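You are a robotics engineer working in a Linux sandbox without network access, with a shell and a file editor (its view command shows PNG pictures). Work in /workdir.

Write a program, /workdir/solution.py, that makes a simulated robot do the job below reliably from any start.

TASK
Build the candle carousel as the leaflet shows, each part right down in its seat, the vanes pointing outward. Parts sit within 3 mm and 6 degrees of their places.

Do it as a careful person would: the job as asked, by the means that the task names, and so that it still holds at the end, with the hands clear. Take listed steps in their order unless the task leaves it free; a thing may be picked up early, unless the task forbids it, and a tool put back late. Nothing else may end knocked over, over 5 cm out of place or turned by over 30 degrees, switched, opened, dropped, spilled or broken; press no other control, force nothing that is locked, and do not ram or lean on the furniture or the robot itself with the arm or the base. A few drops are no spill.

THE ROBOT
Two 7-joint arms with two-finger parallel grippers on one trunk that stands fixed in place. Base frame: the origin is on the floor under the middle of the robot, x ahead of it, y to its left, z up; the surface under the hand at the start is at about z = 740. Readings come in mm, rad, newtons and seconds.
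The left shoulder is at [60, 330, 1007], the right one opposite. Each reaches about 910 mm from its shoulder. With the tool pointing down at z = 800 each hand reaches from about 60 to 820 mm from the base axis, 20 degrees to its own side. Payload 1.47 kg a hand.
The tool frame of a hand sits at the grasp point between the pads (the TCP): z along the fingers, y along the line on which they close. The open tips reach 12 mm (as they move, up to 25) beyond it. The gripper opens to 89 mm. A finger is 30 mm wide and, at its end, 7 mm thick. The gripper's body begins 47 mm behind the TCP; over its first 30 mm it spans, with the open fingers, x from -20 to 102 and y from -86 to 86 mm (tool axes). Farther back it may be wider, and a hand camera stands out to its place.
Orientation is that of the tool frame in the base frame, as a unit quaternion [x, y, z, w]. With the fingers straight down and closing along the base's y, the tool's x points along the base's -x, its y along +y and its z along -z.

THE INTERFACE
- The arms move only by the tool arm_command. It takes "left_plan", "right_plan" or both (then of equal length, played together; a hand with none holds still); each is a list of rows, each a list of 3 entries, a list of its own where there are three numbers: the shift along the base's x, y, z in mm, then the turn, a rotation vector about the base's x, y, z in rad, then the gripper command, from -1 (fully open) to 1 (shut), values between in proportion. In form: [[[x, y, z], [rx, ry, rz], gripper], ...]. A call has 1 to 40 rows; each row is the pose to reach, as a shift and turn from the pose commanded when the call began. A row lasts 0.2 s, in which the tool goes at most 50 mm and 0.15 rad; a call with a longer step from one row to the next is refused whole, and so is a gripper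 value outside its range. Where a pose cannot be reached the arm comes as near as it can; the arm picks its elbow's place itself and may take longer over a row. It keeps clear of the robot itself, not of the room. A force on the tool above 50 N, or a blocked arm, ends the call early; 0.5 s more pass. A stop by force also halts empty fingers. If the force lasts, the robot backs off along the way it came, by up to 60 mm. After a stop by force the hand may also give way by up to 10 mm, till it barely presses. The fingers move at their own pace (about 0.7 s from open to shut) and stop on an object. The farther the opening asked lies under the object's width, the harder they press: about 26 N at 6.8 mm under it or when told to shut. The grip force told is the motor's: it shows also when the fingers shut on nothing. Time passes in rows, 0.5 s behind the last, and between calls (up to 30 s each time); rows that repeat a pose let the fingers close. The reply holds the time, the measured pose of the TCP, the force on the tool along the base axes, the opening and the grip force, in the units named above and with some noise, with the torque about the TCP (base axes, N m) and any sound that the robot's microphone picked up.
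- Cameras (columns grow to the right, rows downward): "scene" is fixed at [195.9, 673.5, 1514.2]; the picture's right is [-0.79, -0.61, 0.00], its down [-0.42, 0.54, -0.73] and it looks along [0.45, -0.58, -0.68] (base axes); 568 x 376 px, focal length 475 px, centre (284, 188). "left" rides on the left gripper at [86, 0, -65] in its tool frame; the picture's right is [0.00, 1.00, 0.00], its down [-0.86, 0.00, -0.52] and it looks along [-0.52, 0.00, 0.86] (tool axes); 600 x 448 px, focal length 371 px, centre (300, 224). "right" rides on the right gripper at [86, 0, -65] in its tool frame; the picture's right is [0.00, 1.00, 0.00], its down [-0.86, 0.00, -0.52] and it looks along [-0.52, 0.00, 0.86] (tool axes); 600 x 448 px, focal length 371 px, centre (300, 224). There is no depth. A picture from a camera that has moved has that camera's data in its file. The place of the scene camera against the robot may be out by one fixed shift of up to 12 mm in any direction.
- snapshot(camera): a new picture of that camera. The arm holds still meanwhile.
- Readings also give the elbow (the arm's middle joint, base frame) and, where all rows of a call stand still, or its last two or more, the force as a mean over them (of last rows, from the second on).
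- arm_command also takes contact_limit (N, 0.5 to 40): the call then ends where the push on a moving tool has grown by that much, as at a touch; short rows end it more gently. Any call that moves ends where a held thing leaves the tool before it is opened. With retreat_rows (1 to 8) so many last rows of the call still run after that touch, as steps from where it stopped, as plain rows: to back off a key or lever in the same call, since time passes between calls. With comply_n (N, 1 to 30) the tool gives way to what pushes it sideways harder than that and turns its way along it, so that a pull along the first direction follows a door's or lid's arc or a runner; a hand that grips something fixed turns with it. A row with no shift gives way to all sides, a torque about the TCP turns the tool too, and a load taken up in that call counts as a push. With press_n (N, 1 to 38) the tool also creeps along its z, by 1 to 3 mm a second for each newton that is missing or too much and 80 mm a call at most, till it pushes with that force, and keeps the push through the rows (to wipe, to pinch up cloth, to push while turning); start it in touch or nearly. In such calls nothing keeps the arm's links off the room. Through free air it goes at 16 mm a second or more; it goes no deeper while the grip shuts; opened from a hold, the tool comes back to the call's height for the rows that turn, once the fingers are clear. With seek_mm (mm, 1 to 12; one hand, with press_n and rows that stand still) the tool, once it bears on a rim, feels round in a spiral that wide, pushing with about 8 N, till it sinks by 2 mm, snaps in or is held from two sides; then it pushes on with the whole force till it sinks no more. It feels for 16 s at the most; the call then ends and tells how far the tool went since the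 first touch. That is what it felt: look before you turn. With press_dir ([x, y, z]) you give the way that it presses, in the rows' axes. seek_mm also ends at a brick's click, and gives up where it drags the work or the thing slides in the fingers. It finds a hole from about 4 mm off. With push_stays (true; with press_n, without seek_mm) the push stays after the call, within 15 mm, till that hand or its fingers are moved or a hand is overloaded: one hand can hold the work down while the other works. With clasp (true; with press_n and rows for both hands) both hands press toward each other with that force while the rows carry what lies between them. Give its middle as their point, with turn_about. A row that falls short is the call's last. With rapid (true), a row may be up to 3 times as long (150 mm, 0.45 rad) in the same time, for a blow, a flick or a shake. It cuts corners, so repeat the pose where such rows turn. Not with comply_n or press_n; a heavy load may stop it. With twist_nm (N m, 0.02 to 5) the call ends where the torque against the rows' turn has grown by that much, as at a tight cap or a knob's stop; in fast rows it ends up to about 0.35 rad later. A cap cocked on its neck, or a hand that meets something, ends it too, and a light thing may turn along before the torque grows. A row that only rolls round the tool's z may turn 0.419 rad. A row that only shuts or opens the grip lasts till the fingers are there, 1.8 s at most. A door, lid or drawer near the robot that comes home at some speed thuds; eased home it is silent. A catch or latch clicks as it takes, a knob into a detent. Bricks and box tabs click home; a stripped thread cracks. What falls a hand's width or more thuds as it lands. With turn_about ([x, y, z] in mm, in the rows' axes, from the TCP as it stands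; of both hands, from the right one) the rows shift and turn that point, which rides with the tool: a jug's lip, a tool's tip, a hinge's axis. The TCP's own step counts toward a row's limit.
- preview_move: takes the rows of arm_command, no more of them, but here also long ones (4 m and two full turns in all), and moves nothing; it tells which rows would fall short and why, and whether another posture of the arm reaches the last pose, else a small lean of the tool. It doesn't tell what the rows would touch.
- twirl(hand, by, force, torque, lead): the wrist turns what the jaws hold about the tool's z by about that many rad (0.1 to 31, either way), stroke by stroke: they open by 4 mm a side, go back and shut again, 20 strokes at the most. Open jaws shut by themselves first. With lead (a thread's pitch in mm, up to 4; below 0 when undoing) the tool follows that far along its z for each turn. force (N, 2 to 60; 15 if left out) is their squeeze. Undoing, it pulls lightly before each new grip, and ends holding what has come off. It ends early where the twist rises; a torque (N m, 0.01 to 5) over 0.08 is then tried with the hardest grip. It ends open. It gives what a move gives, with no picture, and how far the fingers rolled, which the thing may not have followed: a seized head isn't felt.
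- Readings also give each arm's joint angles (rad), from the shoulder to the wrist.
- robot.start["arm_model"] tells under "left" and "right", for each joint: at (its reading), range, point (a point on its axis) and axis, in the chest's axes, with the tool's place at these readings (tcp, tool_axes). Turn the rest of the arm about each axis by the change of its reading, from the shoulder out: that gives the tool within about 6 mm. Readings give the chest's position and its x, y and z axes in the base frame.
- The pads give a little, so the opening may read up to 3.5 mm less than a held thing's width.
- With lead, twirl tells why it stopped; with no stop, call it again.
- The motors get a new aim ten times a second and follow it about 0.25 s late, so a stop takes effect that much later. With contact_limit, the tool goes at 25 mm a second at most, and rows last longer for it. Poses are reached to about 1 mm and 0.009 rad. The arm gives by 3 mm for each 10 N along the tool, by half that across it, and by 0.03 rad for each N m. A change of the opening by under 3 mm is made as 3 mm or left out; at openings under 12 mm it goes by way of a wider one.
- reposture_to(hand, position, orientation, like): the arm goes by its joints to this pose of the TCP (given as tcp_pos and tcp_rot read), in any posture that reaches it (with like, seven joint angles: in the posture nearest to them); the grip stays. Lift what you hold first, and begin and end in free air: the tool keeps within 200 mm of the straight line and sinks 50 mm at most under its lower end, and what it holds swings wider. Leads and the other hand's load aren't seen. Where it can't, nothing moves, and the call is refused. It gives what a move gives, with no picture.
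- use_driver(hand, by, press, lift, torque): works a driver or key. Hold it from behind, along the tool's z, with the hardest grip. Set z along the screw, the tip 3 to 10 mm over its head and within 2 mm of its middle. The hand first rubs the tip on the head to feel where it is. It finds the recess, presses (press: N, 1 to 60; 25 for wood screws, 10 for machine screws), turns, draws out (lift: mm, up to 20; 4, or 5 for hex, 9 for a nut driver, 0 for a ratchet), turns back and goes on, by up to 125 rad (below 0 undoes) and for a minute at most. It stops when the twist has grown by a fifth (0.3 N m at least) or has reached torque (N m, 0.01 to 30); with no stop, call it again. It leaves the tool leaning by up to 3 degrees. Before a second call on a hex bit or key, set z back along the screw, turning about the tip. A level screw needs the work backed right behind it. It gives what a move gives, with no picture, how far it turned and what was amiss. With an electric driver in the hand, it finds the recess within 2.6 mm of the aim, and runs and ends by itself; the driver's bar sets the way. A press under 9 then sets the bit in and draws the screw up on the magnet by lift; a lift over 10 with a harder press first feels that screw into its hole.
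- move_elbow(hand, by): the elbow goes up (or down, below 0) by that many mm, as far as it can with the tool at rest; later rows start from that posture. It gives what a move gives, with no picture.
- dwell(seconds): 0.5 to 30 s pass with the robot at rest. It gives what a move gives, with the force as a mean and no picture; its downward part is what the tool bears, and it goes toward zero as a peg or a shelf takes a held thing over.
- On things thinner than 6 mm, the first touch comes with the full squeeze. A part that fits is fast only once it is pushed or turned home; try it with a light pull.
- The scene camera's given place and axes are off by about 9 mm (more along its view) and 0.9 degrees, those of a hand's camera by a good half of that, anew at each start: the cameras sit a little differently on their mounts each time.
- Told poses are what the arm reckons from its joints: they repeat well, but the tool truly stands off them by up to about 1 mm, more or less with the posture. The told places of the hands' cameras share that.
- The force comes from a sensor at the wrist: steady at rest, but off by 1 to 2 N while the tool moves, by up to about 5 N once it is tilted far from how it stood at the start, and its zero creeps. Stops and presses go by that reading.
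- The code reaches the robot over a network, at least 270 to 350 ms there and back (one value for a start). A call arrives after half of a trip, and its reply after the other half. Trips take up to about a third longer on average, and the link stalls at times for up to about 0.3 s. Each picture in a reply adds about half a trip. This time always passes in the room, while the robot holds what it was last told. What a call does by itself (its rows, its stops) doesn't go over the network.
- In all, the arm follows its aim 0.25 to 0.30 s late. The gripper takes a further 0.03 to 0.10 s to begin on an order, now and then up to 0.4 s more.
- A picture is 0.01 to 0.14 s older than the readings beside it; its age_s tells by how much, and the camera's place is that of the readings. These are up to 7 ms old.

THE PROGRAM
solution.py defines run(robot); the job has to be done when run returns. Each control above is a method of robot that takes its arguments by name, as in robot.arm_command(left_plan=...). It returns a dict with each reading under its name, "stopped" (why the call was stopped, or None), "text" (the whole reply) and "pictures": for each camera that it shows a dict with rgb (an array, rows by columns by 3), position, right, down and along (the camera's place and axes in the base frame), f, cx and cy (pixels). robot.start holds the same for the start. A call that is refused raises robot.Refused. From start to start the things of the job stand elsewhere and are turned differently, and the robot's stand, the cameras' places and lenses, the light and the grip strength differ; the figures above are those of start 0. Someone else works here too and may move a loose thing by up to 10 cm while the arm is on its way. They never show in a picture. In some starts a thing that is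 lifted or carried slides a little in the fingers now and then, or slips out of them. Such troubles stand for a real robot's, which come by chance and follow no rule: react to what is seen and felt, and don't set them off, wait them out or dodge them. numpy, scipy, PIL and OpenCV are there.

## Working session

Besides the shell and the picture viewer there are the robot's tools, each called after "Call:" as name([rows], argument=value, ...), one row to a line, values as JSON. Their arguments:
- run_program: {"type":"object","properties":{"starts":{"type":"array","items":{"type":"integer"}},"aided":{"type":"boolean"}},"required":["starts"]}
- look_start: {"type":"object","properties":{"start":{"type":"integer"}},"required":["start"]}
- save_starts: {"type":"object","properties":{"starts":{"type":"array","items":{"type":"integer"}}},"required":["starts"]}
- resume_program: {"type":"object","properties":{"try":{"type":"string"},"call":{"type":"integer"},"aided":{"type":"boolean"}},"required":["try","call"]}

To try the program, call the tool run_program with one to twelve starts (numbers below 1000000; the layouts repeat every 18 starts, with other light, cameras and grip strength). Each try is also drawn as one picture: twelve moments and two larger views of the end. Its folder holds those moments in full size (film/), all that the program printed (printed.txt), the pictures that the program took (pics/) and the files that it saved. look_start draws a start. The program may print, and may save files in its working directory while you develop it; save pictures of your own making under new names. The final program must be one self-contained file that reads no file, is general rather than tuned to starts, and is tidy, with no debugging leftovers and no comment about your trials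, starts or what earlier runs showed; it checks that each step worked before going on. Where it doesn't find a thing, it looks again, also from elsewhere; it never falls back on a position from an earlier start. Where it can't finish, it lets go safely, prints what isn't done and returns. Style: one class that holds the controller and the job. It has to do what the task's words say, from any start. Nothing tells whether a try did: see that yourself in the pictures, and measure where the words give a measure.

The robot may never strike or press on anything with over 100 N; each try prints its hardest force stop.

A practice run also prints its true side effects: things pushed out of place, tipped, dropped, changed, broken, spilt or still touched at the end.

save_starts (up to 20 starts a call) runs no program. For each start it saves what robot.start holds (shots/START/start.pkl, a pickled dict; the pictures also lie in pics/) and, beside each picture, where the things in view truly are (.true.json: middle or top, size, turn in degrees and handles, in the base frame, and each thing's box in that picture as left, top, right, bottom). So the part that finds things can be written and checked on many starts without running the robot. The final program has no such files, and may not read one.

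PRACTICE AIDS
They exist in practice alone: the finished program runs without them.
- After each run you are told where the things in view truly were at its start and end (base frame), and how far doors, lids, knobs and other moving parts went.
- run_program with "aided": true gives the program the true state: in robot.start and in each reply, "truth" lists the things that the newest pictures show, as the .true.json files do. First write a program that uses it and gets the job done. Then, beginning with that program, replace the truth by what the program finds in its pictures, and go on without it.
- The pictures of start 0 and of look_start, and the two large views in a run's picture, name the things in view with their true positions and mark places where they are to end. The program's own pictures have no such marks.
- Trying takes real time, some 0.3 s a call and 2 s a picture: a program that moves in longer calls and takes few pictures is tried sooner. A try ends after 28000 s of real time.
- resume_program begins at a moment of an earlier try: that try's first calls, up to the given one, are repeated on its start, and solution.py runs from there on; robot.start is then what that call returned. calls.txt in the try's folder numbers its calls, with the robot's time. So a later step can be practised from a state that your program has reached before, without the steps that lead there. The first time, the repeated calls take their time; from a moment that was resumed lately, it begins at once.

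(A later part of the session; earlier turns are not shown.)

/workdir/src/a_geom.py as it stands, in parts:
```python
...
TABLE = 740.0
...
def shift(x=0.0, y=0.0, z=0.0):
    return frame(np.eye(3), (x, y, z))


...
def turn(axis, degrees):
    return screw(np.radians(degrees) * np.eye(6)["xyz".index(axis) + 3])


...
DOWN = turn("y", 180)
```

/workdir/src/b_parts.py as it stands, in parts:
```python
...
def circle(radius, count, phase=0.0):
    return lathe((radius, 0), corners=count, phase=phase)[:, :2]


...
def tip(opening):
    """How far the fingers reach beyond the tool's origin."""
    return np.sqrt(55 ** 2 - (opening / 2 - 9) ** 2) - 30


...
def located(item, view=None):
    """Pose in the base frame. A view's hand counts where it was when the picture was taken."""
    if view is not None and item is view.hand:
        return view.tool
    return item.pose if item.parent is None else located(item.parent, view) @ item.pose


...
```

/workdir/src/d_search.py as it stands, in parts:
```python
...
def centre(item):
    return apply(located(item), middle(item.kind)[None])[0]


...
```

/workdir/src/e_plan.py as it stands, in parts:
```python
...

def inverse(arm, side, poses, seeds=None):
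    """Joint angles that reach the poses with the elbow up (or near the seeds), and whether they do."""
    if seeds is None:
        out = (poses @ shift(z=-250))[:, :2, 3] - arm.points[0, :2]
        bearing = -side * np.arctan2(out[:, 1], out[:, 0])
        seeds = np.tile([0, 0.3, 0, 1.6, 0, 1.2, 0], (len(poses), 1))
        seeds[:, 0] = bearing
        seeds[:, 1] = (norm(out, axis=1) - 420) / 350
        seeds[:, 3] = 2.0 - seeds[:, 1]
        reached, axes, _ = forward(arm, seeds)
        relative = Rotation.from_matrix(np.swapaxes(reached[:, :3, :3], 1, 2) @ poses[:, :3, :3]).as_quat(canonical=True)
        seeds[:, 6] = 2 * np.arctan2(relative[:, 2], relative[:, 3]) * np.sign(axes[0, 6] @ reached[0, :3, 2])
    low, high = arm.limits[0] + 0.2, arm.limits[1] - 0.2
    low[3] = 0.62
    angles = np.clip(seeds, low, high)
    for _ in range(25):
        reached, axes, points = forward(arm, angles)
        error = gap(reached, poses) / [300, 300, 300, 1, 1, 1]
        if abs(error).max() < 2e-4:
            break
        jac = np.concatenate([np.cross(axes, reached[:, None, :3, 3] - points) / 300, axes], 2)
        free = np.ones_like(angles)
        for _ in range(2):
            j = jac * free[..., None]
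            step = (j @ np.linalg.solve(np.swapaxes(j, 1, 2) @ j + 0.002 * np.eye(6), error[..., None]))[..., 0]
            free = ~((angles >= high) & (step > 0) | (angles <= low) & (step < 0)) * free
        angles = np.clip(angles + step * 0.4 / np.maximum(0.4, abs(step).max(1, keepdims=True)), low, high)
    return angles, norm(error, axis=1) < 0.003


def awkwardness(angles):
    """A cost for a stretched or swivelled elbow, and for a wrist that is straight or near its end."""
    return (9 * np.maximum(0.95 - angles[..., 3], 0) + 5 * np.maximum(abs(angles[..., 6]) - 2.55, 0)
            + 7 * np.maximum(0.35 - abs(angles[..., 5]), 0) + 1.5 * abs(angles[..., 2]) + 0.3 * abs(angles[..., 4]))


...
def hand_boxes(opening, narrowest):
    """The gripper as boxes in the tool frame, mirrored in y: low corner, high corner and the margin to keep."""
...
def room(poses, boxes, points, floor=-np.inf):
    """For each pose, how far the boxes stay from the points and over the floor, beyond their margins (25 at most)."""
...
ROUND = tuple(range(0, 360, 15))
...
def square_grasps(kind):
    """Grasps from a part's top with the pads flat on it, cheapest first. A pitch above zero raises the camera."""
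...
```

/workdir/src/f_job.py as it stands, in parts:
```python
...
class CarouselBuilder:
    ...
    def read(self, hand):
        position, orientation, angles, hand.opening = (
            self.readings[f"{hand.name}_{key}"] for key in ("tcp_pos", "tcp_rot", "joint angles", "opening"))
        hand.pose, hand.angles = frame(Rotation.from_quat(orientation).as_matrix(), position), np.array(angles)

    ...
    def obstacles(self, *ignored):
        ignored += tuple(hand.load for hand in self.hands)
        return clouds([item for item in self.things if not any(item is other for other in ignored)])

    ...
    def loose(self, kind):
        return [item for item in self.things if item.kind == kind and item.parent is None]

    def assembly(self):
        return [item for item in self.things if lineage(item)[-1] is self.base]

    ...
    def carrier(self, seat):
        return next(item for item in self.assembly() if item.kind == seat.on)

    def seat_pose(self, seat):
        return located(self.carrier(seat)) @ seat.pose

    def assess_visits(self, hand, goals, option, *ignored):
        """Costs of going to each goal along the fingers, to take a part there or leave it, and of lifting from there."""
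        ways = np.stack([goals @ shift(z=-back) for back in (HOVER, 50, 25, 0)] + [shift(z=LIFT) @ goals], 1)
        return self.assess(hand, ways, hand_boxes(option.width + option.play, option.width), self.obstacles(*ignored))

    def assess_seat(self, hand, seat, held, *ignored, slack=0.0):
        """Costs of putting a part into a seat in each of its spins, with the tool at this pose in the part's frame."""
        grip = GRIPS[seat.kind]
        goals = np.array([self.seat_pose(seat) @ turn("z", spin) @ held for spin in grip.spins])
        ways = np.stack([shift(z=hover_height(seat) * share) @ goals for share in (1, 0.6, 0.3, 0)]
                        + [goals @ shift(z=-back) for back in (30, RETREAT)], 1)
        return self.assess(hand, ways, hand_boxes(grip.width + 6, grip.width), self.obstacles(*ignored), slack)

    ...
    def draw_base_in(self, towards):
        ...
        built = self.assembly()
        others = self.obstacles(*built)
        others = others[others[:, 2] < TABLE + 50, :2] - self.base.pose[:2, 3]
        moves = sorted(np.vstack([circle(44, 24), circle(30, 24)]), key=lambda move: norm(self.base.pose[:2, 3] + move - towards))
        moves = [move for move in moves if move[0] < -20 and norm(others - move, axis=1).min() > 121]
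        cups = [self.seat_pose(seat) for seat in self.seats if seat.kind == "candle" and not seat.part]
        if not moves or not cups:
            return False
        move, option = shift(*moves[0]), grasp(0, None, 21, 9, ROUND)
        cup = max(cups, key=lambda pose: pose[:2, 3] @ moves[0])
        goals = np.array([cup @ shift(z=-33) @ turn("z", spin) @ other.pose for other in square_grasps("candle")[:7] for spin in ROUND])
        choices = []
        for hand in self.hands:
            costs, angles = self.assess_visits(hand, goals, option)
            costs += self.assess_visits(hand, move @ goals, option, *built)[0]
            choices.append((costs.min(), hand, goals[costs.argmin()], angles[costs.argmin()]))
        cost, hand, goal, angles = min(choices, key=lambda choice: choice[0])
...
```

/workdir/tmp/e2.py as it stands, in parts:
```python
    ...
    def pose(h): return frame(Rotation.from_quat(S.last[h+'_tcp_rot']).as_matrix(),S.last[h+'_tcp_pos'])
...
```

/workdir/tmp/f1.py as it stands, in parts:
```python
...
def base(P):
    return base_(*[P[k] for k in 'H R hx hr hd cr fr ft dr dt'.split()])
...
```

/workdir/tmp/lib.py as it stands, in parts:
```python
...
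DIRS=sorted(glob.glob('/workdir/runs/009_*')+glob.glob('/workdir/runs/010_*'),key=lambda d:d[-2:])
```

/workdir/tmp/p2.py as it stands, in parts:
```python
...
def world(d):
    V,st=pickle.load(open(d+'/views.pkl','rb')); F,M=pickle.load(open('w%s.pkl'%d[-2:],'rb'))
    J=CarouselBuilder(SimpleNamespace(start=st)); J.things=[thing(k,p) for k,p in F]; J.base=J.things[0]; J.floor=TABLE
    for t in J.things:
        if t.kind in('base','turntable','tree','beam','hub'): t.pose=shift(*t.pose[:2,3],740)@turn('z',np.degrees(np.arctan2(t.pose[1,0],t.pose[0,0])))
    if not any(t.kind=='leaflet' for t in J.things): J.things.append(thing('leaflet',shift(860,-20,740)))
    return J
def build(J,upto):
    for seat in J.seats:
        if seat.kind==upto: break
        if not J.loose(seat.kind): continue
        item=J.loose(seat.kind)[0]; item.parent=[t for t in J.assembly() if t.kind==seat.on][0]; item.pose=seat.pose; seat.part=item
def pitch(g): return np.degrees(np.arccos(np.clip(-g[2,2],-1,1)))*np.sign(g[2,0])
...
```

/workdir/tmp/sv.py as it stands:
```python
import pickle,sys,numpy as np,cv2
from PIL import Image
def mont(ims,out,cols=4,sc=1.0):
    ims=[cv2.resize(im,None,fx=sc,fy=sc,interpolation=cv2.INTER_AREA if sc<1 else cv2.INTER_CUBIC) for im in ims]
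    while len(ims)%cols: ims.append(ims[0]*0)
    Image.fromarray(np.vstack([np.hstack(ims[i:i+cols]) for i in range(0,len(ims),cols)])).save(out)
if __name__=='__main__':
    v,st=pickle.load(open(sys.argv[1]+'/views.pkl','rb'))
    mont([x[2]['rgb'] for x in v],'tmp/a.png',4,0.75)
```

```bash
cd /workdir; cat src/c_vision.py src/d_search.py
```

```text
# ---------------------------------------------------------------- pictures

FOCAL, CENTRE = 370.6, np.array([299.5, 223.5])
MOUNT = shift(86.3, 0, -64.5) @ turn("y", -31.13) @ turn("z", 90)
TABLE_GREY = 140.0
# Colour clusters: middle and spread of log lightness, log red/green and log green/blue, with the table as grey.
TINTS = {
    "table": [(4.95, 0.0, 0.0, 0.17, 0.025, 0.03), (4.35, 0.0, 0.0, 0.3, 0.04, 0.045)],
    "white": [(5.4, 0.01, 0.01, 0.11, 0.025, 0.03)],
    "paper": [(5.2, 0.04, 0.085, 0.12, 0.025, 0.03), (4.92, 0.06, 0.13, 0.14, 0.025, 0.035)],
    "brown": [(3.71, 0.45, 0.31, 0.35, 0.08, 0.09), (4.48, 0.37, 0.26, 0.15, 0.04, 0.05), (4.62, 0.3, 0.2, 0.16, 0.05, 0.04)],
    "wood": [(4.45, 0.35, 0.49, 0.22, 0.05, 0.06), (4.76, 0.27, 0.42, 0.13, 0.04, 0.05),
             (5.04, 0.18, 0.36, 0.11, 0.035, 0.045), (5.23, 0.11, 0.28, 0.11, 0.035, 0.05)],
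    "brass": [(3.72, 0.55, 1.1, 0.25, 0.13, 0.26), (4.25, 0.39, 1.03, 0.25, 0.08, 0.24),
              (4.73, 0.26, 0.87, 0.14, 0.05, 0.1), (5.1, 0.12, 0.64, 0.16, 0.06, 0.12)],
    "red": [(3.75, 1.5, 0.13, 0.3, 0.22, 0.07), (4.42, 1.07, 0.04, 0.16, 0.12, 0.06), (4.72, 0.72, 0.03, 0.2, 0.17, 0.05)],
    "green": [(3.85, -0.68, 0.6, 0.25, 0.14, 0.12)],
    "dark": [(2.9, 0.2, 0.04, 0.3, 0.3, 0.08)],
}
TINT_NAMES = np.array([name for name, clusters in TINTS.items() for _ in clusters])
TINT_FORMS = np.vstack(list(TINTS.values())).astype(np.float32)


def tints(rgb):
    """For each pixel, the chance that it belongs to each colour cluster."""
    log = np.log(np.maximum(rgb, 0) + 12)
    score = -np.log(TINT_FORMS[:, 3:]).sum(1)
    for k, value in enumerate((log.mean(-1), log[..., 0] - log[..., 1], log[..., 1] - log[..., 2])):
        score = score - 4 * np.log1p(((value[..., None] - TINT_FORMS[:, k]) / TINT_FORMS[:, k + 3]) ** 2 / 7)
    chance = np.exp(score - score.max(-1, keepdims=True))
    return chance / chance.sum(-1, keepdims=True)


def project(points):
    return points[..., :2] / np.maximum(points[..., 2:], 1.0) * FOCAL + CENTRE


def in_picture(pixels, border=5):
    return (abs(pixels - CENTRE) < CENTRE - border).all(-1)


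def in_camera(item, view):
    return inv(located(view.hand.camera, view)) @ located(item, view)


def contour(flat, points, step):
    """Evenly spaced points on the convex outline that the points have in a projection, and its outward normals."""
    first = cv2.convexHull(flat.astype(np.float32), returnPoints=False)[:, 0]
    second = np.roll(first, -1)
    sides = flat[second] - flat[first]
    lengths = norm(sides, axis=1) + 1e-9
    ends = np.cumsum(lengths)
    count = int(np.clip(ends[-1] / step, 8, 300))
    along = (np.arange(count) + 0.5) * ends[-1] / count
    k = np.searchsorted(ends, along)
    rest = ((ends[k] - along) / lengths[k])[:, None]
    return points[first[k]] * rest + points[second[k]] * (1 - rest), sides[k, ::-1] * (1, -1) / lengths[k, None]


def first_hits(view, things, pixels):
    """Depth and colour of the nearest piece that each pixel looks at, and the id of the thing it belongs to."""
    depth, colour, owner = np.full(len(pixels), np.inf), np.full(len(pixels), "", "U8"), np.zeros(len(pixels), int)
    rays = np.c_[(pixels - CENTRE) / FOCAL, np.ones(len(pixels))]
    for item in things:
        pose = in_camera(item, view)
        eye = inv(pose)[:3, 3]
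        for part in item.pieces:
            corners = project(apply(pose, part.points))
            near = np.flatnonzero(((pixels >= corners.min(0)) & (pixels <= corners.max(0))).all(1))
            if len(near):
                slope = rays[near] @ pose[:3, :3] @ part.planes[:, :3].T + 1e-12
                reach = -(part.planes[:, :3] @ eye + part.planes[:, 3]) / slope
                enter, leave = np.where(slope < 0, reach, 0).max(1), np.where(slope > 0, reach, np.inf).min(1)
                front = enter - 1.5 * (part.colour == "dark")
                hit = (enter < leave) & (front < depth[near])
                depth[near[hit]], colour[near[hit]], owner[near[hit]] = front[hit], part.colour, id(item)
    return depth, colour, owner


def outline(view, item, others):
    """The points of a thing's outlines that should show against another colour."""
    pose, rows = in_camera(item, view), [np.zeros((0, 6))]
    for k, part in enumerate(item.pieces):
        corners = apply(pose, part.points)
        if part.traced and corners[:, 2].min() > 5:
            points, normals = contour(project(corners), part.points, 3)
            rows.append(np.c_[points, normals, np.full(len(points), k)])
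    rows = np.vstack(rows)
    rows = rows[in_picture(project(apply(pose, rows[:, :3])))]
    seen, normals, index = apply(pose, rows[:, :3]), rows[:, 3:5], rows[:, 5].astype(int)
    own = np.array([part.colour for part in item.pieces])[index]
    things = [item] + [other for other in others + [view.fingers] if other is not item]
    both = np.vstack([project(seen) - normals, project(seen) + 2.5 * normals])
    (_, depth), (inner, outer), (owner, _) = (np.split(values, 2) for values in first_hits(view, things, both))
    keep = (owner == id(item)) & (inner == own) & (outer != own) & (outer != "black") & (depth > seen[:, 2] - 4)
    return SimpleNamespace(view=view, item=item, points=rows[keep, :3], normals=normals[keep], index=index[keep],
                           colour=own[keep], beyond=outer[keep])


def find_edges(trace, width):
    """Seeks each outline point's edge across the outline, within so many pixels."""
    pixels = project(apply(in_camera(trace.item, trace.view), trace.points))
    offsets = np.arange(-width - 3, width + 3.1, 0.5)
    spots = (pixels[:, None] + offsets[:, None] * trace.normals[:, None]).astype(np.float32)
    strips = cv2.remap(trace.view.image, spots, None, cv2.INTER_LINEAR, borderMode=cv2.BORDER_REPLICATE)
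    own = np.isin(TINT_NAMES, ["dark"] + [part.colour for part in trace.item.pieces]) & (trace.beyond[:, None] != TINT_NAMES)
    match = (tints(strips) * own[:, None]).sum(-1)
    shade = -np.log(strips.sum(-1) + 30)
    match = np.where(np.isin(trace.colour, ("dark", "black"))[:, None], shade, match)
    change = norm(strips[:, 4:-8] - strips[:, 8:-4], axis=-1)
    fall = match[:, 2:-10] - match[:, 10:-2]
    merit = np.clip(fall, 0, 0.6) * np.sqrt(change) * np.exp(-0.3 * (offsets[6:-6] / width) ** 2)
    row, best = np.arange(len(pixels)), merit.argmax(1)
    window = strips[row[:, None], best[:, None] + np.arange(1, 12)]
    across = window[:, :2].mean(1) - window[:, -2:].mean(1)
    slope = np.maximum(-np.diff(np.einsum("ijk,ik->ij", window, across)), 0) ** 2
    offset = offsets[best + 6] + slope @ (np.arange(10) / 2 - 2.25) / (slope.sum(1) + 1e-9)
    trace.edges = pixels + offset[:, None] * trace.normals
    trace.found = (fall[row, best] > 0.25) & (change[row, best] > 6)


def misses(trace):
    """How far each outline point lies from its edge, and how that changes with the point's place before the camera."""
    seen = apply(in_camera(trace.item, trace.view), trace.points)
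    slope = np.c_[trace.normals, -(trace.normals * seen[:, :2]).sum(1) / seen[:, 2]] * FOCAL / seen[:, 2:]
    return ((project(seen) - trace.edges) * trace.normals).sum(1), slope, seen


def freedom(item, shifts, degrees, pivot=None):
    """How far a thing may be off its pose, along and about the axes of a pivot frame (else its parent's, at its origin)."""
    pivot = shift(*item.pose[:3, 3]) if pivot is None else pivot
    spread = np.r_[np.broadcast_to(shifts, 3), np.radians(np.broadcast_to(degrees, 3))]
    return SimpleNamespace(item=item, spread=spread, pivot=pivot, rest=inv(pivot) @ item.pose)


def fit(views, freedoms, traced, others, widths=(8, 4, 2)):
    """Moves the free things till the outlines of the traced ones lie on the edges in the pictures."""
    steps, prior = np.zeros((len(freedoms), 6)), np.concatenate([free.spread + 1e-6 for free in freedoms]) ** -2.0
    for width in widths:
        traces = [outline(view, view.fingers if item == "fingers" else item, others) for view in views for item in traced]
        traces = [trace for trace in traces if len(trace.points)]
        for trace in traces:
            find_edges(trace, width)
        for scale in (width / 2, width / 3, width / 4, width / 4):
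            normal, pull = np.diag(prior), -prior * steps.ravel()
            for trace in traces:
                miss, slope, seen = misses(trace)
                jac = np.zeros((len(miss), len(freedoms), 6))
                camera = trace.view.hand.camera
                for k, free in enumerate(freedoms):
                    sign = any(free.item is link for link in lineage(trace.item)) - (free.item is camera)
                    if sign:
                        axes = in_camera(free.item, trace.view) @ inv(free.rest)
                        lever = np.cross(seen - axes[:3, 3], slope)
                        jac[:, k] = sign * np.c_[slope @ axes[:3, :3], lever @ axes[:3, :3]]
                jac = jac.reshape(len(miss), -1)
                weight = trace.found / (1 + (miss / scale) ** 2) / max(scale, 1.5) ** 2
                # Blur and glare may swell or shrink a whole outline a little, which tells nothing about the pose.
                swell = weight / np.sqrt(weight.sum() + 0.5 ** -2)
                normal += jac.T @ (jac * weight[:, None]) - np.outer(swell @ jac, swell @ jac)
                pull -= jac.T @ (miss * weight) - (swell @ jac) * (swell @ miss)
            steps += np.linalg.solve(normal, pull).reshape(-1, 6)
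            for free, step in zip(freedoms, steps):
                free.item.pose = free.pivot @ screw(step) @ free.rest
    return traces


def support(traces, item):
    """The share of a thing's visible outline that lies on edges (small pieces count more), and its length in points."""
    hits = total = count = 0
    for trace in traces:
        if trace.item is item:
            weight = np.bincount(trace.index)[trace.index] ** -0.5
            hits += weight @ (trace.found & (abs(misses(trace)[0]) < 1.3))
            total, count = total + weight.sum(), count + len(weight)
    return hits / max(total, 1e-9), count


# ---------------------------------------------------------------- finding things

CELL, CORNER, GRID = 2.0, np.array([220.0, -760.0]), (400, 760)
FIXTURES = {"leaflet": 1, "vane rack": 2, "candle rack": 1, "pillar rack": 1, "tree rack": 1}
PARTS = {"turntable": 1, "tree": 3, "pillar": 2, "beam": 1, "spindle": 1, "candle": 4, "hub": 1, "vane": 6}

def vane_rest(height, pitch, roll):
    return shift(z=height) @ turn("y", pitch) @ turn("x", roll), 360


# The ways in which a thing may rest: its pose over the table, and the turn after which it looks the same.
RESTS = {
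    "leaflet": [(turn("z", -45), 90)], "base": [(shift(), 180)], "vane rack": [(shift(), 180)], "candle rack": [(shift(), 180)],
    "pillar rack": [(shift(), 180)], "tree rack": [(shift(), 180)], "turntable": [(shift(), 120)],
    "tree": [(shift(), 1)], "pillar": [(shift(z=17), 1)], "beam": [(shift(), 180)], "spindle": [(shift(z=4), 1)],
    "candle": [(shift(z=4), 1)], "hub": [(shift(), 60)],
    "vane": [vane_rest(22.6, 4, 0), vane_rest(11.7, 7.7, -38.9), vane_rest(12.3, 9.5, -30)],
}
FALLEN = {
    "tree": [(shift(z=15.5) @ turn("y", 100.6), 360), (shift(z=11.35) @ turn("y", 90), 360)],
    "pillar": [(shift(z=9) @ turn("y", 90), 180)], "spindle": [(shift(z=2.7) @ turn("y", 87.7), 360)],
    "candle": [(shift(z=6.75) @ turn("y", 90), 360)],
    "vane": [vane_rest(8.8, 0, -60.8), vane_rest(5.5, -6.9, -81.9), vane_rest(5.7, -8.3, 90), vane_rest(11.3, 0, 131.2),
             vane_rest(16, 5.6, 147), vane_rest(12.3, 0, 166.6)],
}


def middle(kind):
    points = np.vstack([part.points for part in SHAPES[kind]])
    return (points.min(0) + points.max(0)) / 2


def centre(item):
    return apply(located(item), middle(item.kind)[None])[0]


def depth_in(item, points):
    """How deep each point lies in a thing; below zero outside it."""
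    local = apply(inv(located(item)), points)
    return np.max([-(local @ part.planes[:, :3].T + part.planes[:, 3]).max(1) for part in item.pieces], 0)


def probes(kind, rest):
    """Points that show a resting thing's main colour, and points beside it or in its holes that don't."""
    item, inside, outside = thing(kind, rest), [], []
    for part in item.pieces:
        points = apply(rest, part.points)
        size = np.ptp(points, axis=0)
        if part.colour == item.pieces[0].colour and part.traced:
            rim, normals = contour(points[:, :2], points, max(size[:2].max() / 8, 5))
            if size[2] > 2 * size[:2].max():
                rim[:, 2] = points[:, 2].min() + size[2] * np.linspace(0.2, 0.9, len(rim))
            margin = np.c_[normals, np.zeros(len(rim))] * max(size[:2].max() / 40, 2.5)
            inside.append(rim - margin)
            outside.append(rim + 1.8 * margin)
        elif part.flat and part.colour != "white":
            outside.append(np.tile(points.mean(0), (2, 1)))
    return np.vstack(inside), np.vstack(outside)


def colour_map(views, colour, height):
    """Over the table's grid: how well the pictures agree that there is this colour at this height."""
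    total = np.zeros(GRID[::-1] + (2,), np.float32)
    lens = np.array([[FOCAL, 0, CENTRE[0]], [0, FOCAL, CENTRE[1]], [0, 0, 1]])
    for view in views:
        if colour not in view.layers:
            free = np.ones(view.image.shape[:2], np.float32)
            for part in view.fingers.pieces:
                corners = project(apply(in_camera(view.fingers, view), part.points))
                cv2.fillConvexPoly(free, cv2.convexHull(corners.astype(np.int32)), 0)
            chances = tints(view.image)
            view.layers = {name: (255 * np.dstack([chances[..., TINT_NAMES == name].sum(-1) * free, free])).astype(np.uint8)
                           for name in set(TINT_NAMES)}
        pose = inv(located(view.hand.camera, view)) @ shift(*CORNER, height) @ np.diag([CELL, CELL, 1, 1])
        total += cv2.warpPerspective(view.layers[colour], lens @ pose[:3, [0, 1, 3]], GRID,
                                     flags=cv2.INTER_LINEAR | cv2.WARP_INVERSE_MAP)
    return (total[..., 0] / np.maximum(total[..., 1], 128)).T.copy()


def table_top(views):
    """The convex outline of the table, as far as the pictures show it."""
    grey = cv2.erode((colour_map(views, "table", TABLE) > 0.5).astype(np.uint8), np.ones((9, 9)))
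    patch = max(cv2.findContours(grey, cv2.RETR_EXTERNAL, cv2.CHAIN_APPROX_SIMPLE)[0], key=cv2.contourArea)
    return ConvexHull(CORNER + CELL * patch[:, 0, ::-1]).equations - (0, 0, 10)


def on_table(table, points):
    return (points[..., :2] @ table[:, :2].T + table[:, 2]).max(-1) < 0


def guesses(views, kind, rest, period, maps, table):
    """The poses in this rest at which the colours fit best, each with its score."""
    colour = SHAPES[kind][0].colour
    rest = shift(*-apply(rest, middle(kind)[None])[0, :2], TABLE) @ rest
    inside, outside = probes(kind, rest)
    points = np.vstack([inside, outside])
    weights = np.r_[np.full(len(inside), 1 / len(inside)), np.full(len(outside), -1 / len(outside))]
    levels = (np.round(np.r_[points[:, 2], np.median(inside[:, 2])] / 5) * 5).astype(int)
    for level in set(levels):
        if (colour, level) not in maps:
            maps[colour, level] = colour_map(views, colour, level)
    reach = norm(points[:, :2], axis=1).max()
    stride = 1 + int(reach / 70)
    cells = np.argwhere(cv2.blur(maps[colour, levels[-1]], (int(reach / 4) + 1,) * 2)[::stride, ::stride] > 0.15) * stride
    cells = cells[on_table(table, CORNER + CELL * cells)]
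    yaws = np.arange(0, period, np.clip(250 / reach, 3, 10))
    scores, index = np.zeros((len(yaws), len(cells)), np.float32), cells @ (GRID[1], 1)
    for score, yaw in zip(scores, yaws):
        offsets = np.round(apply(turn("z", yaw), points)[:, :2] / CELL).astype(int) @ (GRID[1], 1)
        for offset, level, weight in zip(offsets, levels, weights):
            score += weight * maps[colour, level].take(index + offset, mode="clip")
    best, found = scores.max(0), []
    while len(cells) and best.max() > 0.2 and len(found) < 12:
        k = best.argmax()
        found.append((best[k], shift(*CORNER + CELL * cells[k]) @ turn("z", yaws[scores[:, k].argmax()]) @ rest))
        best[norm(cells - cells[k], axis=1) * CELL < max(12, reach / 2)] = 0
    return found


def overlaps(item, others):
    """Whether a thing would share its room with one of the others; parts may stand in racks."""
    points = item.pieces[0].points
    heart = (points.min(0) + points.max(0)) / 2
    core = apply(located(item), np.vstack([heart + share * (points - heart) for share in (0.1, 0.3, 0.5, 0.7)]))
    return any((depth_in(other, core) > -1).mean() > 0.3 for other in others)


def best_views(views, item):
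    """The views that show most of a thing's outline."""
    showing = [view for view in views if in_picture(project(apply(in_camera(item, view), item.pieces[0].points))).any()]
    return sorted(showing, key=lambda view: -len(outline(view, item, []).points))[:4]


def discover(views, wanted, known, table, fallen=False):
    """Finds up to the wanted number of each kind in the pictures, besides the known things."""
    maps, checked, found = {}, [], []
    for kind, count in wanted.items():
        rests = RESTS[kind] + FALLEN.get(kind, []) * fallen
        options = [guess for rest, period in rests for guess in guesses(views, kind, rest, period, maps, table)]
        options = [(score, thing(kind, pose)) for score, pose in sorted(options, key=lambda guess: -guess[0])]
        for score, item in [option for option in options if not overlaps(option[1], known)][:count + 4 + 2 * len(rests)]:
            lean = 1 if kind == "vane" else 0.05
            traces = fit(best_views(views, item), [freedom(item, (5, 5, 0.05), (lean, lean, 8))], [item], known, (6, 3, 2))
            share, length = support(traces, item)
            item.info = (round(float(score), 2), round(share, 2), length)
            if share > 0.45 and length > 15:
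                checked.append((2 * share + score, item))
    for _, item in sorted(checked, key=lambda pair: -pair[0]):
        if sum(other.kind == item.kind for other in found) < wanted[item.kind] and not overlaps(item, known + found):
            found.append(item)
    return found
```

```bash
cd /workdir; cat dev/wrap.py tmp/p1.py tmp/p2.py tmp/ov.py tmp/slides.py
```

```text
# ---------------------------------------------------------------- development wrapper
import pickle, time, traceback
np.set_printoptions(precision=2, suppress=True, linewidth=220)


class Dev(CarouselBuilder):
    def __init__(self, robot):
        self.log = open("log.txt", "w", buffering=1)
        self.count, self.t0 = 0, time.time()
        super().__init__(robot)

    def note(self, *words):
        def short(w):
            if isinstance(w, (float, np.floating)):
                return "%.2f" % w
            if isinstance(w, (tuple, list)):
                return "(" + " ".join(short(x) for x in w) + ")"
            if isinstance(w, np.ndarray) and w.shape == (6,):
                return str(np.r_[w[:3], np.degrees(w[3:])])
            return str(w)
        print("%.0f/%.0f p%d" % (self.readings["time"], time.time() - self.t0, self.count) + " c%d" % self.robot.calls, *map(short, words), file=self.log)

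    def snap(self, hand):
        view = super().snap(hand)
        self.count += 1
        view.number = self.count
        index = {id(item): k for k, item in enumerate(self.things)}
        pickle.dump(dict(hand=hand.name, tool=view.tool, image=np.clip(view.image, 0, 255).astype(np.uint8), opening=hand.opening,
                         camera=hand.camera.pose, truth=self.truth(), time=self.readings["time"],
                         things=[(t.kind, located(t), any(t is h.load for h in self.hands)) for t in self.things]), open("v%03d.pkl" % self.count, "wb"))
        for t in self.truth() or []:
            kind = t["name"].split()[-1]
            mine = [centre(item) for item in self.things if item.kind == kind]
            if mine and kind in PARTS or kind == "base" and mine:
                off = min((np.array(t["centre"]) - c for c in mine), key=norm)
                if norm(off) > (7.5 if kind == "vane" else 2.2):
                    self.note("   TRUTH", kind, t["centre"], "off", off, "tilt", t["tilt"])
        return view

    def truth(self):
        return getattr(self.robot, "last_truth", None)


class Proxy:
    def __init__(self, robot):
        self.robot, self.start, self.Refused, self.calls = robot, robot.start, robot.Refused, 0
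        self.record = open("calls.pkl", "wb")

    def __getattr__(self, name):
        if name == "last_truth":
        method = getattr(self.robot, name)

        def call(**arguments):
            self.calls += 1
            reply = method(**arguments)
            if name == "snapshot":
                self.last_truth = reply.get("truth")
            pickle.dump((self.calls, name, {k: v for k, v in reply.items() if k != "pictures"}), self.record)
            self.record.flush()
            return reply
        return call


def run(robot):
    job = Dev(Proxy(robot))
    try:
        job.run()
    except Exception:
        job.note(traceback.format_exc())
        print(traceback.format_exc()[-300:])
from p2 import *
def snap_rest(t):
    if t.kind=='vane':
        e=Rotation.from_matrix(t.pose[:3,:3]).as_euler('ZYX',degrees=True)
        r=min((r for r,_ in RESTS['vane']),key=lambda r:abs(np.degrees(np.arctan2(r[2,1],r[2,2]))-e[2]))
        t.pose=shift(*t.pose[:2,3],TABLE)@turn('z',e[0])@r
for d in [DIRS[int(a)] for a in sys.argv[1:]]:
    J=world(d); out=[]; t0=time.time()
    J.table=np.array([[-1,0,290],[1,0,-1000],[0,1,-640],[0,-1,-640.]])
    for t in J.things: snap_rest(t)
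    def carry(plan,put):
        item=plan.item
        if hasattr(plan,'target'): out.append('RELAY%s:%.0f'%(plan.target[:2,3].round(),plan.cost)); item.pose=plan.target; return
        out.append(f"{item.kind[:2]}-{plan.hand.name[0]}{pitch(plan.held):.0f}{'f' if item.kind=='vane' and plan.held[1,1]<0 else ''}:{plan.cost:.0f}")
        item.parent=J.carrier(plan.seat); item.pose=plan.seat.pose; plan.seat.part=item
    class Drag(Exception): pass
    def note(*w):
        if w[0]=='DRAG':
            out.append('DRAG%s:%.0f%s'%(w[1][0],w[2],w[3].round())); J.base.pose=shift(*w[3])@J.base.pose; J.drawn_in=True; raise Drag()
    J.carry_out=carry; J.note=note
    for _ in range(30):
        seat=next((s for s in J.seats if not s.part),None)
        if not seat: break
        if not J.loose(seat.kind): seat.part=thing('candle',shift()); out.append('none'); continue
        try: J.put_in(seat.kind)
        except Drag: pass
        except RuntimeError as e:
            out.append('FAIL'); item=J.loose(seat.kind)[0]; item.parent=J.carrier(seat); item.pose=seat.pose; seat.part=item
    print(int(d[-2:])%18,J.base.pose[:2,3].round(),'%.0fs'%(time.time()-t0),*out,flush=True)
from lib import *
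def world(d):
    V,st=pickle.load(open(d+'/views.pkl','rb')); F,M=pickle.load(open('w%s.pkl'%d[-2:],'rb'))
    J=CarouselBuilder(SimpleNamespace(start=st)); J.things=[thing(k,p) for k,p in F]; J.base=J.things[0]; J.floor=TABLE
    for t in J.things:
        if t.kind in('base','turntable','tree','beam','hub'): t.pose=shift(*t.pose[:2,3],740)@turn('z',np.degrees(np.arctan2(t.pose[1,0],t.pose[0,0])))
    if not any(t.kind=='leaflet' for t in J.things): J.things.append(thing('leaflet',shift(860,-20,740)))
    return J
def build(J,upto):
    for seat in J.seats:
        if seat.kind==upto: break
        if not J.loose(seat.kind): continue
        item=J.loose(seat.kind)[0]; item.parent=[t for t in J.assembly() if t.kind==seat.on][0]; item.pose=seat.pose; seat.part=item
def pitch(g): return np.degrees(np.arccos(np.clip(-g[2,2],-1,1)))*np.sign(g[2,0])
if __name__=='__main__':
  for d in [DIRS[int(a)] for a in sys.argv[2:]]:
    J=world(d); kind=sys.argv[1]; build(J,kind)
    print(int(d[-2:])%18,J.base.pose[:2,3].round())
    print('grasps',[(round(pitch(g)),int(g[1,1]<0),round(g[0,3])) for c,g in grasps(kind)])
    for item in J.loose(kind):
        for h in J.hands[1:]: print('pick',centre(item).round(),h.name,*['%.0f'%J.assess_picks(h,item,g)[0].min() for c,g in grasps(kind)])
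    for seat in J.seats:
        if seat.kind==kind:
            for h in J.hands: print('seat',J.seat_pose(seat)[:3,3].round(),J.seat_pose(seat)[:2,0].round(1),h.name,*['%.0f'%J.assess_places(h,seat,g)[0].min() for c,g in grasps(kind)])
"""python ov.py RUN n1 n2 ... [crop x0,y0,x1,y1] : overlays the world model (as it was at the NEXT picture) on pictures"""
from lib import *
import os
def world(d,n):
    return pickle.load(open('%s/v%03d.pkl'%(d,n),'rb'))
def mkview(D):
    H=thing('hand',D['tool'],None,[]); H.name=D['hand']; H.camera=thing('camera',D['camera'],H,[])
    v=SimpleNamespace(hand=H,tool=D['tool'],image=D['image'].astype(np.float32),layers={},fingers=thing('fingers',np.eye(4),H,fingers(D['opening'])))
    return v
def draw(v,things,S=2,crop=None,lines=True):
    im=cv2.resize(np.clip((v.image/255)**0.75*255,0,255).astype(np.uint8),None,fx=S,fy=S,interpolation=cv2.INTER_CUBIC)
    for t in (things+[v.fingers]) if lines else []:
        tr=outline(v,t,things)
        for p in project(apply(in_camera(t,v),tr.points)):
            cv2.circle(im,tuple(int(round(x)) for x in (p+0.5)*S-0.5),1 if S>2 else 0,(0,255,255),-1)
    if crop: im=im[crop[1]*S:crop[3]*S,crop[0]*S:crop[2]*S]
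    return im
if __name__=='__main__':
    d=glob.glob('/workdir/runs/'+sys.argv[1]+'*')[0]; crop=None; ims=[]; S=1; lines=True; ns=[]
    for a in sys.argv[2:]:
        if ',' in a: crop=list(map(int,a.split(',')))
        elif a[0]=='x': S=int(a[1:])
        elif a=='raw': lines=False
        else: ns.append(int(a))
    for n in ns:
        D=world(d,n); v=mkview(D)
        im=draw(v,[thing(k,p) for k,p,h in D['things']],S,crop,lines).copy(); cv2.putText(im,str(n),(3,15),0,0.5,(255,255,0),1); ims.append(im)
    c=min(len(ims),max(1,1500//ims[0].shape[1]))
    while len(ims)%c: ims.append(ims[0]*0)
    Image.fromarray(np.vstack([np.hstack(ims[i:i+c]) for i in range(0,len(ims),c)])).save('/workdir/tmp/a.png')
from lib import *
def calls(d):
    f=open(d+'/calls.pkl','rb'); out=[]
    while True:
        try: out.append(pickle.load(f))
        except EOFError: return out
if __name__=='__main__':
  for d in sorted(sum((glob.glob('/workdir/runs/'+a+'*') for a in sys.argv[1:]),[])):
    C=calls(d); prev={}
    for n,name,r in C:
        if name!='arm_command' or not r.get('truth'): continue
        for h in SIDE:
            T=frame(Rotation.from_quat(r[h+'_tcp_rot']).as_matrix(),r[h+'_tcp_pos'])
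            if r[h+'_grip_force']<10: 
                if h in prev and r[h+'_opening']<5: print(d[-12:],n,'EMPTY',prev[h][0])
                prev.pop(h,None); continue
            t=min(r['truth'],key=lambda t:norm(np.array(t['centre'])-T[:3,3]))
            p=apply(inv(T),np.array([t['centre']]))[0]
            if h in prev and prev[h][0]==t['name']:
                if norm(p-prev[h][1])>1.9: print(d[-12:],'c%d'%n,'t%.0f'%r['time'],t['name'],'moved',p-prev[h][1],'tilt',prev[h][2],t['tilt'],'open',r[h+'_opening'],'stop' if r['stopped'] else ''); prev[h]=(t['name'],p,t['tilt'])
            elif h not in prev: prev[h]=(t['name'],p,t['tilt'])
```

```bash
cd /workdir/tmp; cat lib.py; cat > q1.py <<'E'
from p2 import *
for i in (0,10,11,13):
    d=DIRS[i]; J=world(d); J.table=np.array([[-1,0,290],[1,0,-1000],[0,1,-640],[0,-1,-640.]])
    print(int(d[-2:])%18,'base',J.base.pose[:2,3].round(),J.base.pose[:2,0].round(2))
    print('  ',*['%s%s'%(t.kind,centre(t)[:2].round().astype(int)) for t in J.things[1:]])
    build(J,'candle')
    built=J.assembly(); others=J.obstacles(*built); others=others[others[:,2]<TABLE+50,:2]-J.base.pose[:2,3]
    print('   clear',[(int(m[0]),int(m[1]),int(norm(others-m,axis=1).min())) for m in circle(44,24) if m[0]<-20])
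E
OMP_NUM_THREADS=1 python q1.py
```

```text
import pickle,glob,numpy as np,cv2,sys,time
from PIL import Image
np.set_printoptions(precision=2,suppress=True,linewidth=200)
for f in sorted(glob.glob('/workdir/src/*.py')): exec(compile(open(f).read(),f,'exec'))
from sv import mont
KIND={'base':'base','turntable':'turntable','tree':'tree','pillar':'pillar','beam':'beam','spindle':'spindle','candle':'candle','hub':'hub','vane':'vane'}
def truth_things(lists):
    th={}
    for L in lists:
        for t in L or []: th[(t['name'],tuple(t['centre']))]=t
    out=[]
    for t in th.values():
        k=t['name'].split()[-1]; c=t['centre']
        if k=='vane':
            if c[2]>755: T=shift(*c)@turn('z',t['yaw'])@turn('y',4)@shift(-46.5,0,-2.5)
            else: T=shift(*c)@turn('z',t['yaw'])@turn('y',8)@turn('x',-35)@shift(-46.5,0,-2.5)
        else: T=shift(c[0],c[1],t['foot_top_z'][0])@turn('z',t['yaw'])
        out.append(thing(k,T))
    return out
MOUNT0=shift(86.3,0,-64.5)@turn('y',-31.13)@turn('z',90)
def load(d):
    V,st=pickle.load(open(d+'/views.pkl','rb'))
    hands={h:thing('hand',np.eye(4),None,[]) for h in SIDE}
    for h,H in hands.items():
        H.name=h; H.camera=thing('camera',MOUNT0.copy(),H,[])
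        c=np.vstack([x[2]['rgb'][::4,::4].reshape(-1,3) for x in V if x[0]==h and x[1]=='survey']).astype(float)
        H.white=np.median(c[(c.min(1)>70)&(np.ptp(c,axis=1)<0.17*c.max(1))],0)
    out=[]
    for h,tag,pic,r,t in V:
        R=Rotation.from_matrix(np.c_[pic['right'],pic['down'],pic['along']]).as_matrix()
        v=SimpleNamespace(hand=hands[h],tag=tag,rgb=pic['rgb'],tool=frame(R@MOUNT0[:3,:3].T,r[h+'_tcp_pos']),opening=r[h+'_opening'],pic=pic,r=r)
        v.image=cv2.GaussianBlur(pic['rgb'].astype(np.float32),(0,0),0.6)*(140/v.hand.white).astype(np.float32)
        v.layers={}; v.fingers=thing('fingers',np.eye(4),v.hand,fingers(v.opening))
        out.append(v)
    return out,hands,truth_things([x[4] for x in V]+[st.get('truth')]),st
DIRS=sorted(glob.glob('/workdir/runs/009_*')+glob.glob('/workdir/runs/010_*'),key=lambda d:d[-2:])
0 base [667. -84.] [0.14 0.99]
   tree rack[578 335] vane rack[ 593 -315] vane rack[ 442 -315] pillar rack[673 185] candle rack[ 583 -473] leaflet[889 -15] turntable[580 193] beam[675 443] hub[807 260] candle[ 608 -474] candle[ 658 -474] candle[ 509 -475] candle[ 558 -474] vane[ 640 -245] vane[ 490 -315] vane[431 -83] vane[ 640 -314] tree[382  59] vane[ 490 -384] vane[ 640 -384] spindle[674 243] pillar[673 125] tree[728 295] tree[743 173] pillar[673 185]
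   clear [(-21, 38, 140), (-31, 31, 149), (-38, 21, 147), (-42, 11, 142), (-44, 0, 132), (-42, -11, 121), (-38, -22, 111), (-31, -31, 104), (-22, -38, 101)]
10 base [655. -36.] [-0.05  1.  ]
   tree rack[628 335] vane rack[ 493 -315] candle rack[ 633 -475] vane rack[ 643 -315] pillar rack[723 185] turntable[450 -38] beam[626 195] hub[754 429] candle[ 558 -476] vane[ 559 -227] candle[ 658 -475] vane[ 435 -335] candle[ 608 -475] vane[ 535 -395] vane[ 690 -315] vane[ 690 -245] vane[ 717 -406] tree[522 231] tree[853 271] tree[433 117] pillar[723 125] spindle[723 243] pillar[723 184] leaflet[937 -20]
   clear [(-21, 38, 118), (-31, 31, 130), (-38, 21, 141), (-42, 11, 152), (-44, 0, 145), (-42, -11, 135), (-38, -22, 127), (-31, -31, 121), (-22, -38, 118)]
13 base [660. -36.] [-0.1   0.99]
   tree rack[578 385] vane rack[ 593 -265] vane rack[ 443 -265] candle rack[ 583 -425] pillar rack[673 234] leaflet[896  68] turntable[503 203] hub[574 509] beam[804 327] candle[ 608 -425] candle[ 658 -426] vane[ 490 -266] vane[ 398 -396] candle[ 558 -425] candle[ 508 -425] vane[ 640 -196] vane[ 444 -146] vane[ 640 -265] vane[ 640 -335] tree[615 127] spindle[674 293] tree[724 135] tree[488 470] pillar[673 174] pillar[673 234]
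   clear [(-21, 38, 143), (-31, 31, 151), (-38, 21, 152), (-42, 11, 141), (-44, 0, 130), (-42, -11, 119), (-38, -22, 109), (-31, -31, 101), (-22, -38, 97)]
16 base [658.  16.] [0.08 1.  ]
   tree rack[628 435] vane rack[ 493 -216] vane rack[ 643 -216] candle rack[ 633 -376] pillar rack[723 285] leaflet[ 932 -105] turntable[541 266] beam[640 295] hub[491 374] vane[ 540 -286] vane[ 542 -194] candle[ 608 -375] candle[ 708 -376] vane[ 690 -146] vane[454 -51] candle[ 658 -375] vane[ 690 -216] candle[ 557 -375] vane[ 690 -286] spindle[724 343] tree[574 166] tree[813 286] tree[672 167] pillar[723 225] pillar[723 285]
   clear [(-21, 38, 157), (-31, 31, 162), (-38, 21, 153), (-42, 11, 143), (-44, 0, 132), (-42, -11, 121), (-38, -22, 110), (-31, -31, 100), (-22, -38, 93)]
```

```bash
cd /workdir; sed -i 's/grasp(0, None, 21, 9, ROUND)/grasp(0, None, 23, 7, ROUND)/' src/f_job.py; cd tmp; cat > q2.py <<'E'
from p2 import *
d=DIRS[13]; J=world(d); J.table=np.array([[-1,0,290],[1,0,-1000],[0,1,-640],[0,-1,-640.]])
build(J,'tree')
G=square_grasps('tree'); print([round(pitch(g.pose)) for g in G])
for item in J.loose('tree'):
    for h in J.hands:
        print(centre(item).round(),h.name,*['%.0f'%J.assess_visits(h,np.array([item.pose@turn('z',s)@g.pose for s in ROUND]),g,item)[0].min() for g in G])
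seats=[s for s in J.seats if s.kind=='tree']
for n in range(3):
  for s in seats[n:]:
    print(n,J.seat_pose(s)[:2,3].round(),*['%.0f'%J.assess_seat(J.hands[0],s,g.pose)[0].min() for g in G])
  item=J.loose('tree')[0]; item.parent=J.carrier(seats[n]); item.pose=seats[n].pose
E
OMP_NUM_THREADS=1 python q2.py & OMP_NUM_THREADS=1 python p1.py 0 10; wait
```

```text
[0, 8, -8, 16, -16, 25, -25, 35, 45, 55]
[574. 166. 768.] left 0 0 0 0 0 0 0 0 0 1
[574. 166. 768.] right 3 0 0 0 0 0 0 1 1 0
[813. 286. 768.] left inf inf inf inf inf inf inf inf inf inf
[813. 286. 768.] right inf inf inf inf inf inf inf inf inf inf
[672. 167. 768.] left 1 0 0 0 0 0 1 0 1 1
[672. 167. 768.] right inf inf inf inf inf 1 1 1 1 5
0 [628.  18.] 1 1 1 1 1 2 2 4 3 2
0 [671. -11.] 2 1 1 1 1 1 1 2 3 5
0 [675.  41.] 1 1 1 1 1 1 1 2 2 3
1 [671. -11.] 2 1 1 1 1 1 1 2 inf inf
1 [675.  41.] 1 1 1 1 1 1 1 2 inf 3
2 [675.  41.] 1 1 1 1 1 1 1 2 inf 3
0 [624. -95.] 50s tu-l8:2 tr-r-0:2 tr-l16:3 tr-l-0:7 pi-l8:1 pi-l25:3 be-l25:6 sp-l25:4 DRAGl:4[-43. -11.] ca-r-0:4 ca-r-8:1 ca-r-8:2 ca-r-8:1 hu-l16:2 va-r-0f:7 va-r-8f:5 va-r8:6 va-r8:8 va-r25:6 va-r35f:16
10 [617. -58.] 65s tu-r-0:0 tr-l8:2 tr-l-0:2 tr-l25:4 pi-l16:2 pi-l8:1 be-l8:2 sp-l16:3 ca-r-0:5 DRAGl:4[-38. -22.] ca-r-0:5 ca-r-8:1 none hu-l8:1 va-r-0:7 va-r8:6 va-r-25f:9 va-r-16:7 va-r8:5 RELAY[357. -43.]:8 va-r8f:7
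```

```bash
cd /workdir/tmp; cat > q3.py <<'E'
from p2 import *
import re
src=open('/workdir/src/e_plan.py').read()
d=DIRS[13]; J=world(d); build(J,'tree'); h=J.hands[0]
print(h.arm.limits)
item=max(J.loose('tree'),key=lambda t:t.pose[0,3]); pts=J.obstacles(item); pts=pts[norm(pts[:,:2]-item.pose[:2,3],axis=1)<300]
print(item.pose[:3,3],[(t.kind,located(t)[:3,3].round()) for t in J.things if norm(located(t)[:2,3]-item.pose[:2,3])<160])
for elbow in (0.62,0.45,0.3,0.15):
    exec(src[src.index('def inverse'):src.index('def awkw')].replace('0.62',str(elbow)).replace('range(25)','range(50)'))
    res=[]
    for low,width in ((13.5,22.6),(24,18.2)):
      for p in (-35,-25,-16,-8,8,12,16,20,25,30,35,45,55,65,75):
        for aside in (-9,0,9):
            lift=(15.7-abs(aside))*abs(np.sin(np.radians(p)))
            g=shift(0,0,low+lift)@DOWN@turn('y',p)@shift(aside,0,-tip(width))
            spins=np.arange(0,360,7.5)
            P=np.array([item.pose@turn('z',s)@g for s in spins])
            q,ok=inverse(h.arm,1,P)
            if ok.any():
                r=room(P[ok],hand_boxes(width+8,width),pts,740); k=r.argmax(); res.append((round(r[k],1),low,p,aside,np.degrees(np.arctan2(P[ok][k][1,0],P[ok][k][0,0])).round(),q[ok][k][3].round(2)))
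    print(elbow,*[tuple(float(x) for x in r) for r in sorted(res,reverse=True)[:6]],sep='\n   ')
E
OMP_NUM_THREADS=1 python q3.py
```

```text
[[-3.05 -2.02 -3.05 -0.05 -3.05 -1.66 -3.05]
 [ 3.05  2.06  3.05  3.16  3.05  3.11  3.05]]
[812.54 285.57 740.  ] [('pillar rack', array([723., 285., 739.])), ('spindle', array([723., 345., 744.])), ('tree', array([813., 286., 740.])), ('pillar', array([723., 225., 756.])), ('pillar', array([723., 285., 757.]))]
0.62
   (7.1, 24.0, 16.0, 9.0, -62.0, 0.62)
   (7.1, 24.0, -16.0, -9.0, 118.0, 0.62)
   (7.1, 13.5, -16.0, -9.0, 126.0, 0.75)
   (5.2, 24.0, 16.0, 0.0, 58.0, 0.62)
   (5.2, 24.0, -16.0, 0.0, -122.0, 0.62)
   (4.9, 24.0, 12.0, 0.0, -54.0, 0.64)
0.45
   (9.8, 24.0, -16.0, -9.0, -122.0, 0.45)
   (9.5, 13.5, -16.0, -9.0, -122.0, 0.45)
   (8.7, 24.0, 16.0, 9.0, 58.0, 0.45)
   (8.2, 13.5, 16.0, 9.0, 58.0, 0.45)
   (8.0, 24.0, 45.0, 9.0, -77.0, 0.46)
   (8.0, 24.0, 45.0, 0.0, -77.0, 0.48)
0.3
   (9.8, 24.0, -16.0, -9.0, -122.0, 0.4)
   (9.5, 13.5, -16.0, -9.0, -122.0, 0.4)
   (8.7, 24.0, 16.0, 9.0, 58.0, 0.4)
   (8.2, 13.5, 16.0, 9.0, 58.0, 0.4)
   (8.0, 24.0, 45.0, 9.0, -77.0, 0.46)
   (8.0, 24.0, 45.0, 0.0, -77.0, 0.48)
0.15
   (9.8, 24.0, -16.0, -9.0, -122.0, 0.4)
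   (9.5, 13.5, -16.0, -9.0, -122.0, 0.4)
   (8.7, 24.0, 16.0, 9.0, 58.0, 0.4)
   (8.2, 13.5, 16.0, 9.0, 58.0, 0.4)
   (8.0, 24.0, 45.0, 9.0, -77.0, 0.46)
   (8.0, 24.0, 45.0, 0.0, -77.0, 0.48)
```

Call:
look_start(start=52)

```text
time: 0.0
left_tcp_pos: [352.6, 603.3, 1083.4]
left_tcp_rot: [0.0, 1.0, 0.0, 0.0]
left_ft_force: [0.0, 0.0, 0.0]
left_moment: [0.0, 0.0, 0.0]
left_opening: 88.9
left_grip_force: 0.0
left_joint angles: [-0.918, -0.267, 0.143, 1.981, 0.038, 1.424, 2.356]
left_elbow: [49.8, 304.0, 1302.9]
right_tcp_pos: [420.0, -194.4, 1052.7]
right_tcp_rot: [0.0, 1.0, -0.001, 0.0]
right_ft_force: [0.0, 0.0, 0.0]
right_moment: [0.0, 0.0, 0.0]
right_opening: 88.9
right_grip_force: 0.1
right_joint angles: [1.422, -0.532, -0.834, 2.101, -0.391, 1.428, -2.421]
right_elbow: [81.0, -453.1, 1276.8]
chest position: [0.2, 0.0, 1006.8]
chest axes: [[1.0, 0.0, 0.0], [0.0, 1.0, 0.0], [0.0, 0.0, 1.0]]
pictures: runs/013_start52/pics/000_scene.png, runs/013_start52/pics/000_right.png, runs/013_start52/pics/000_left.png
```

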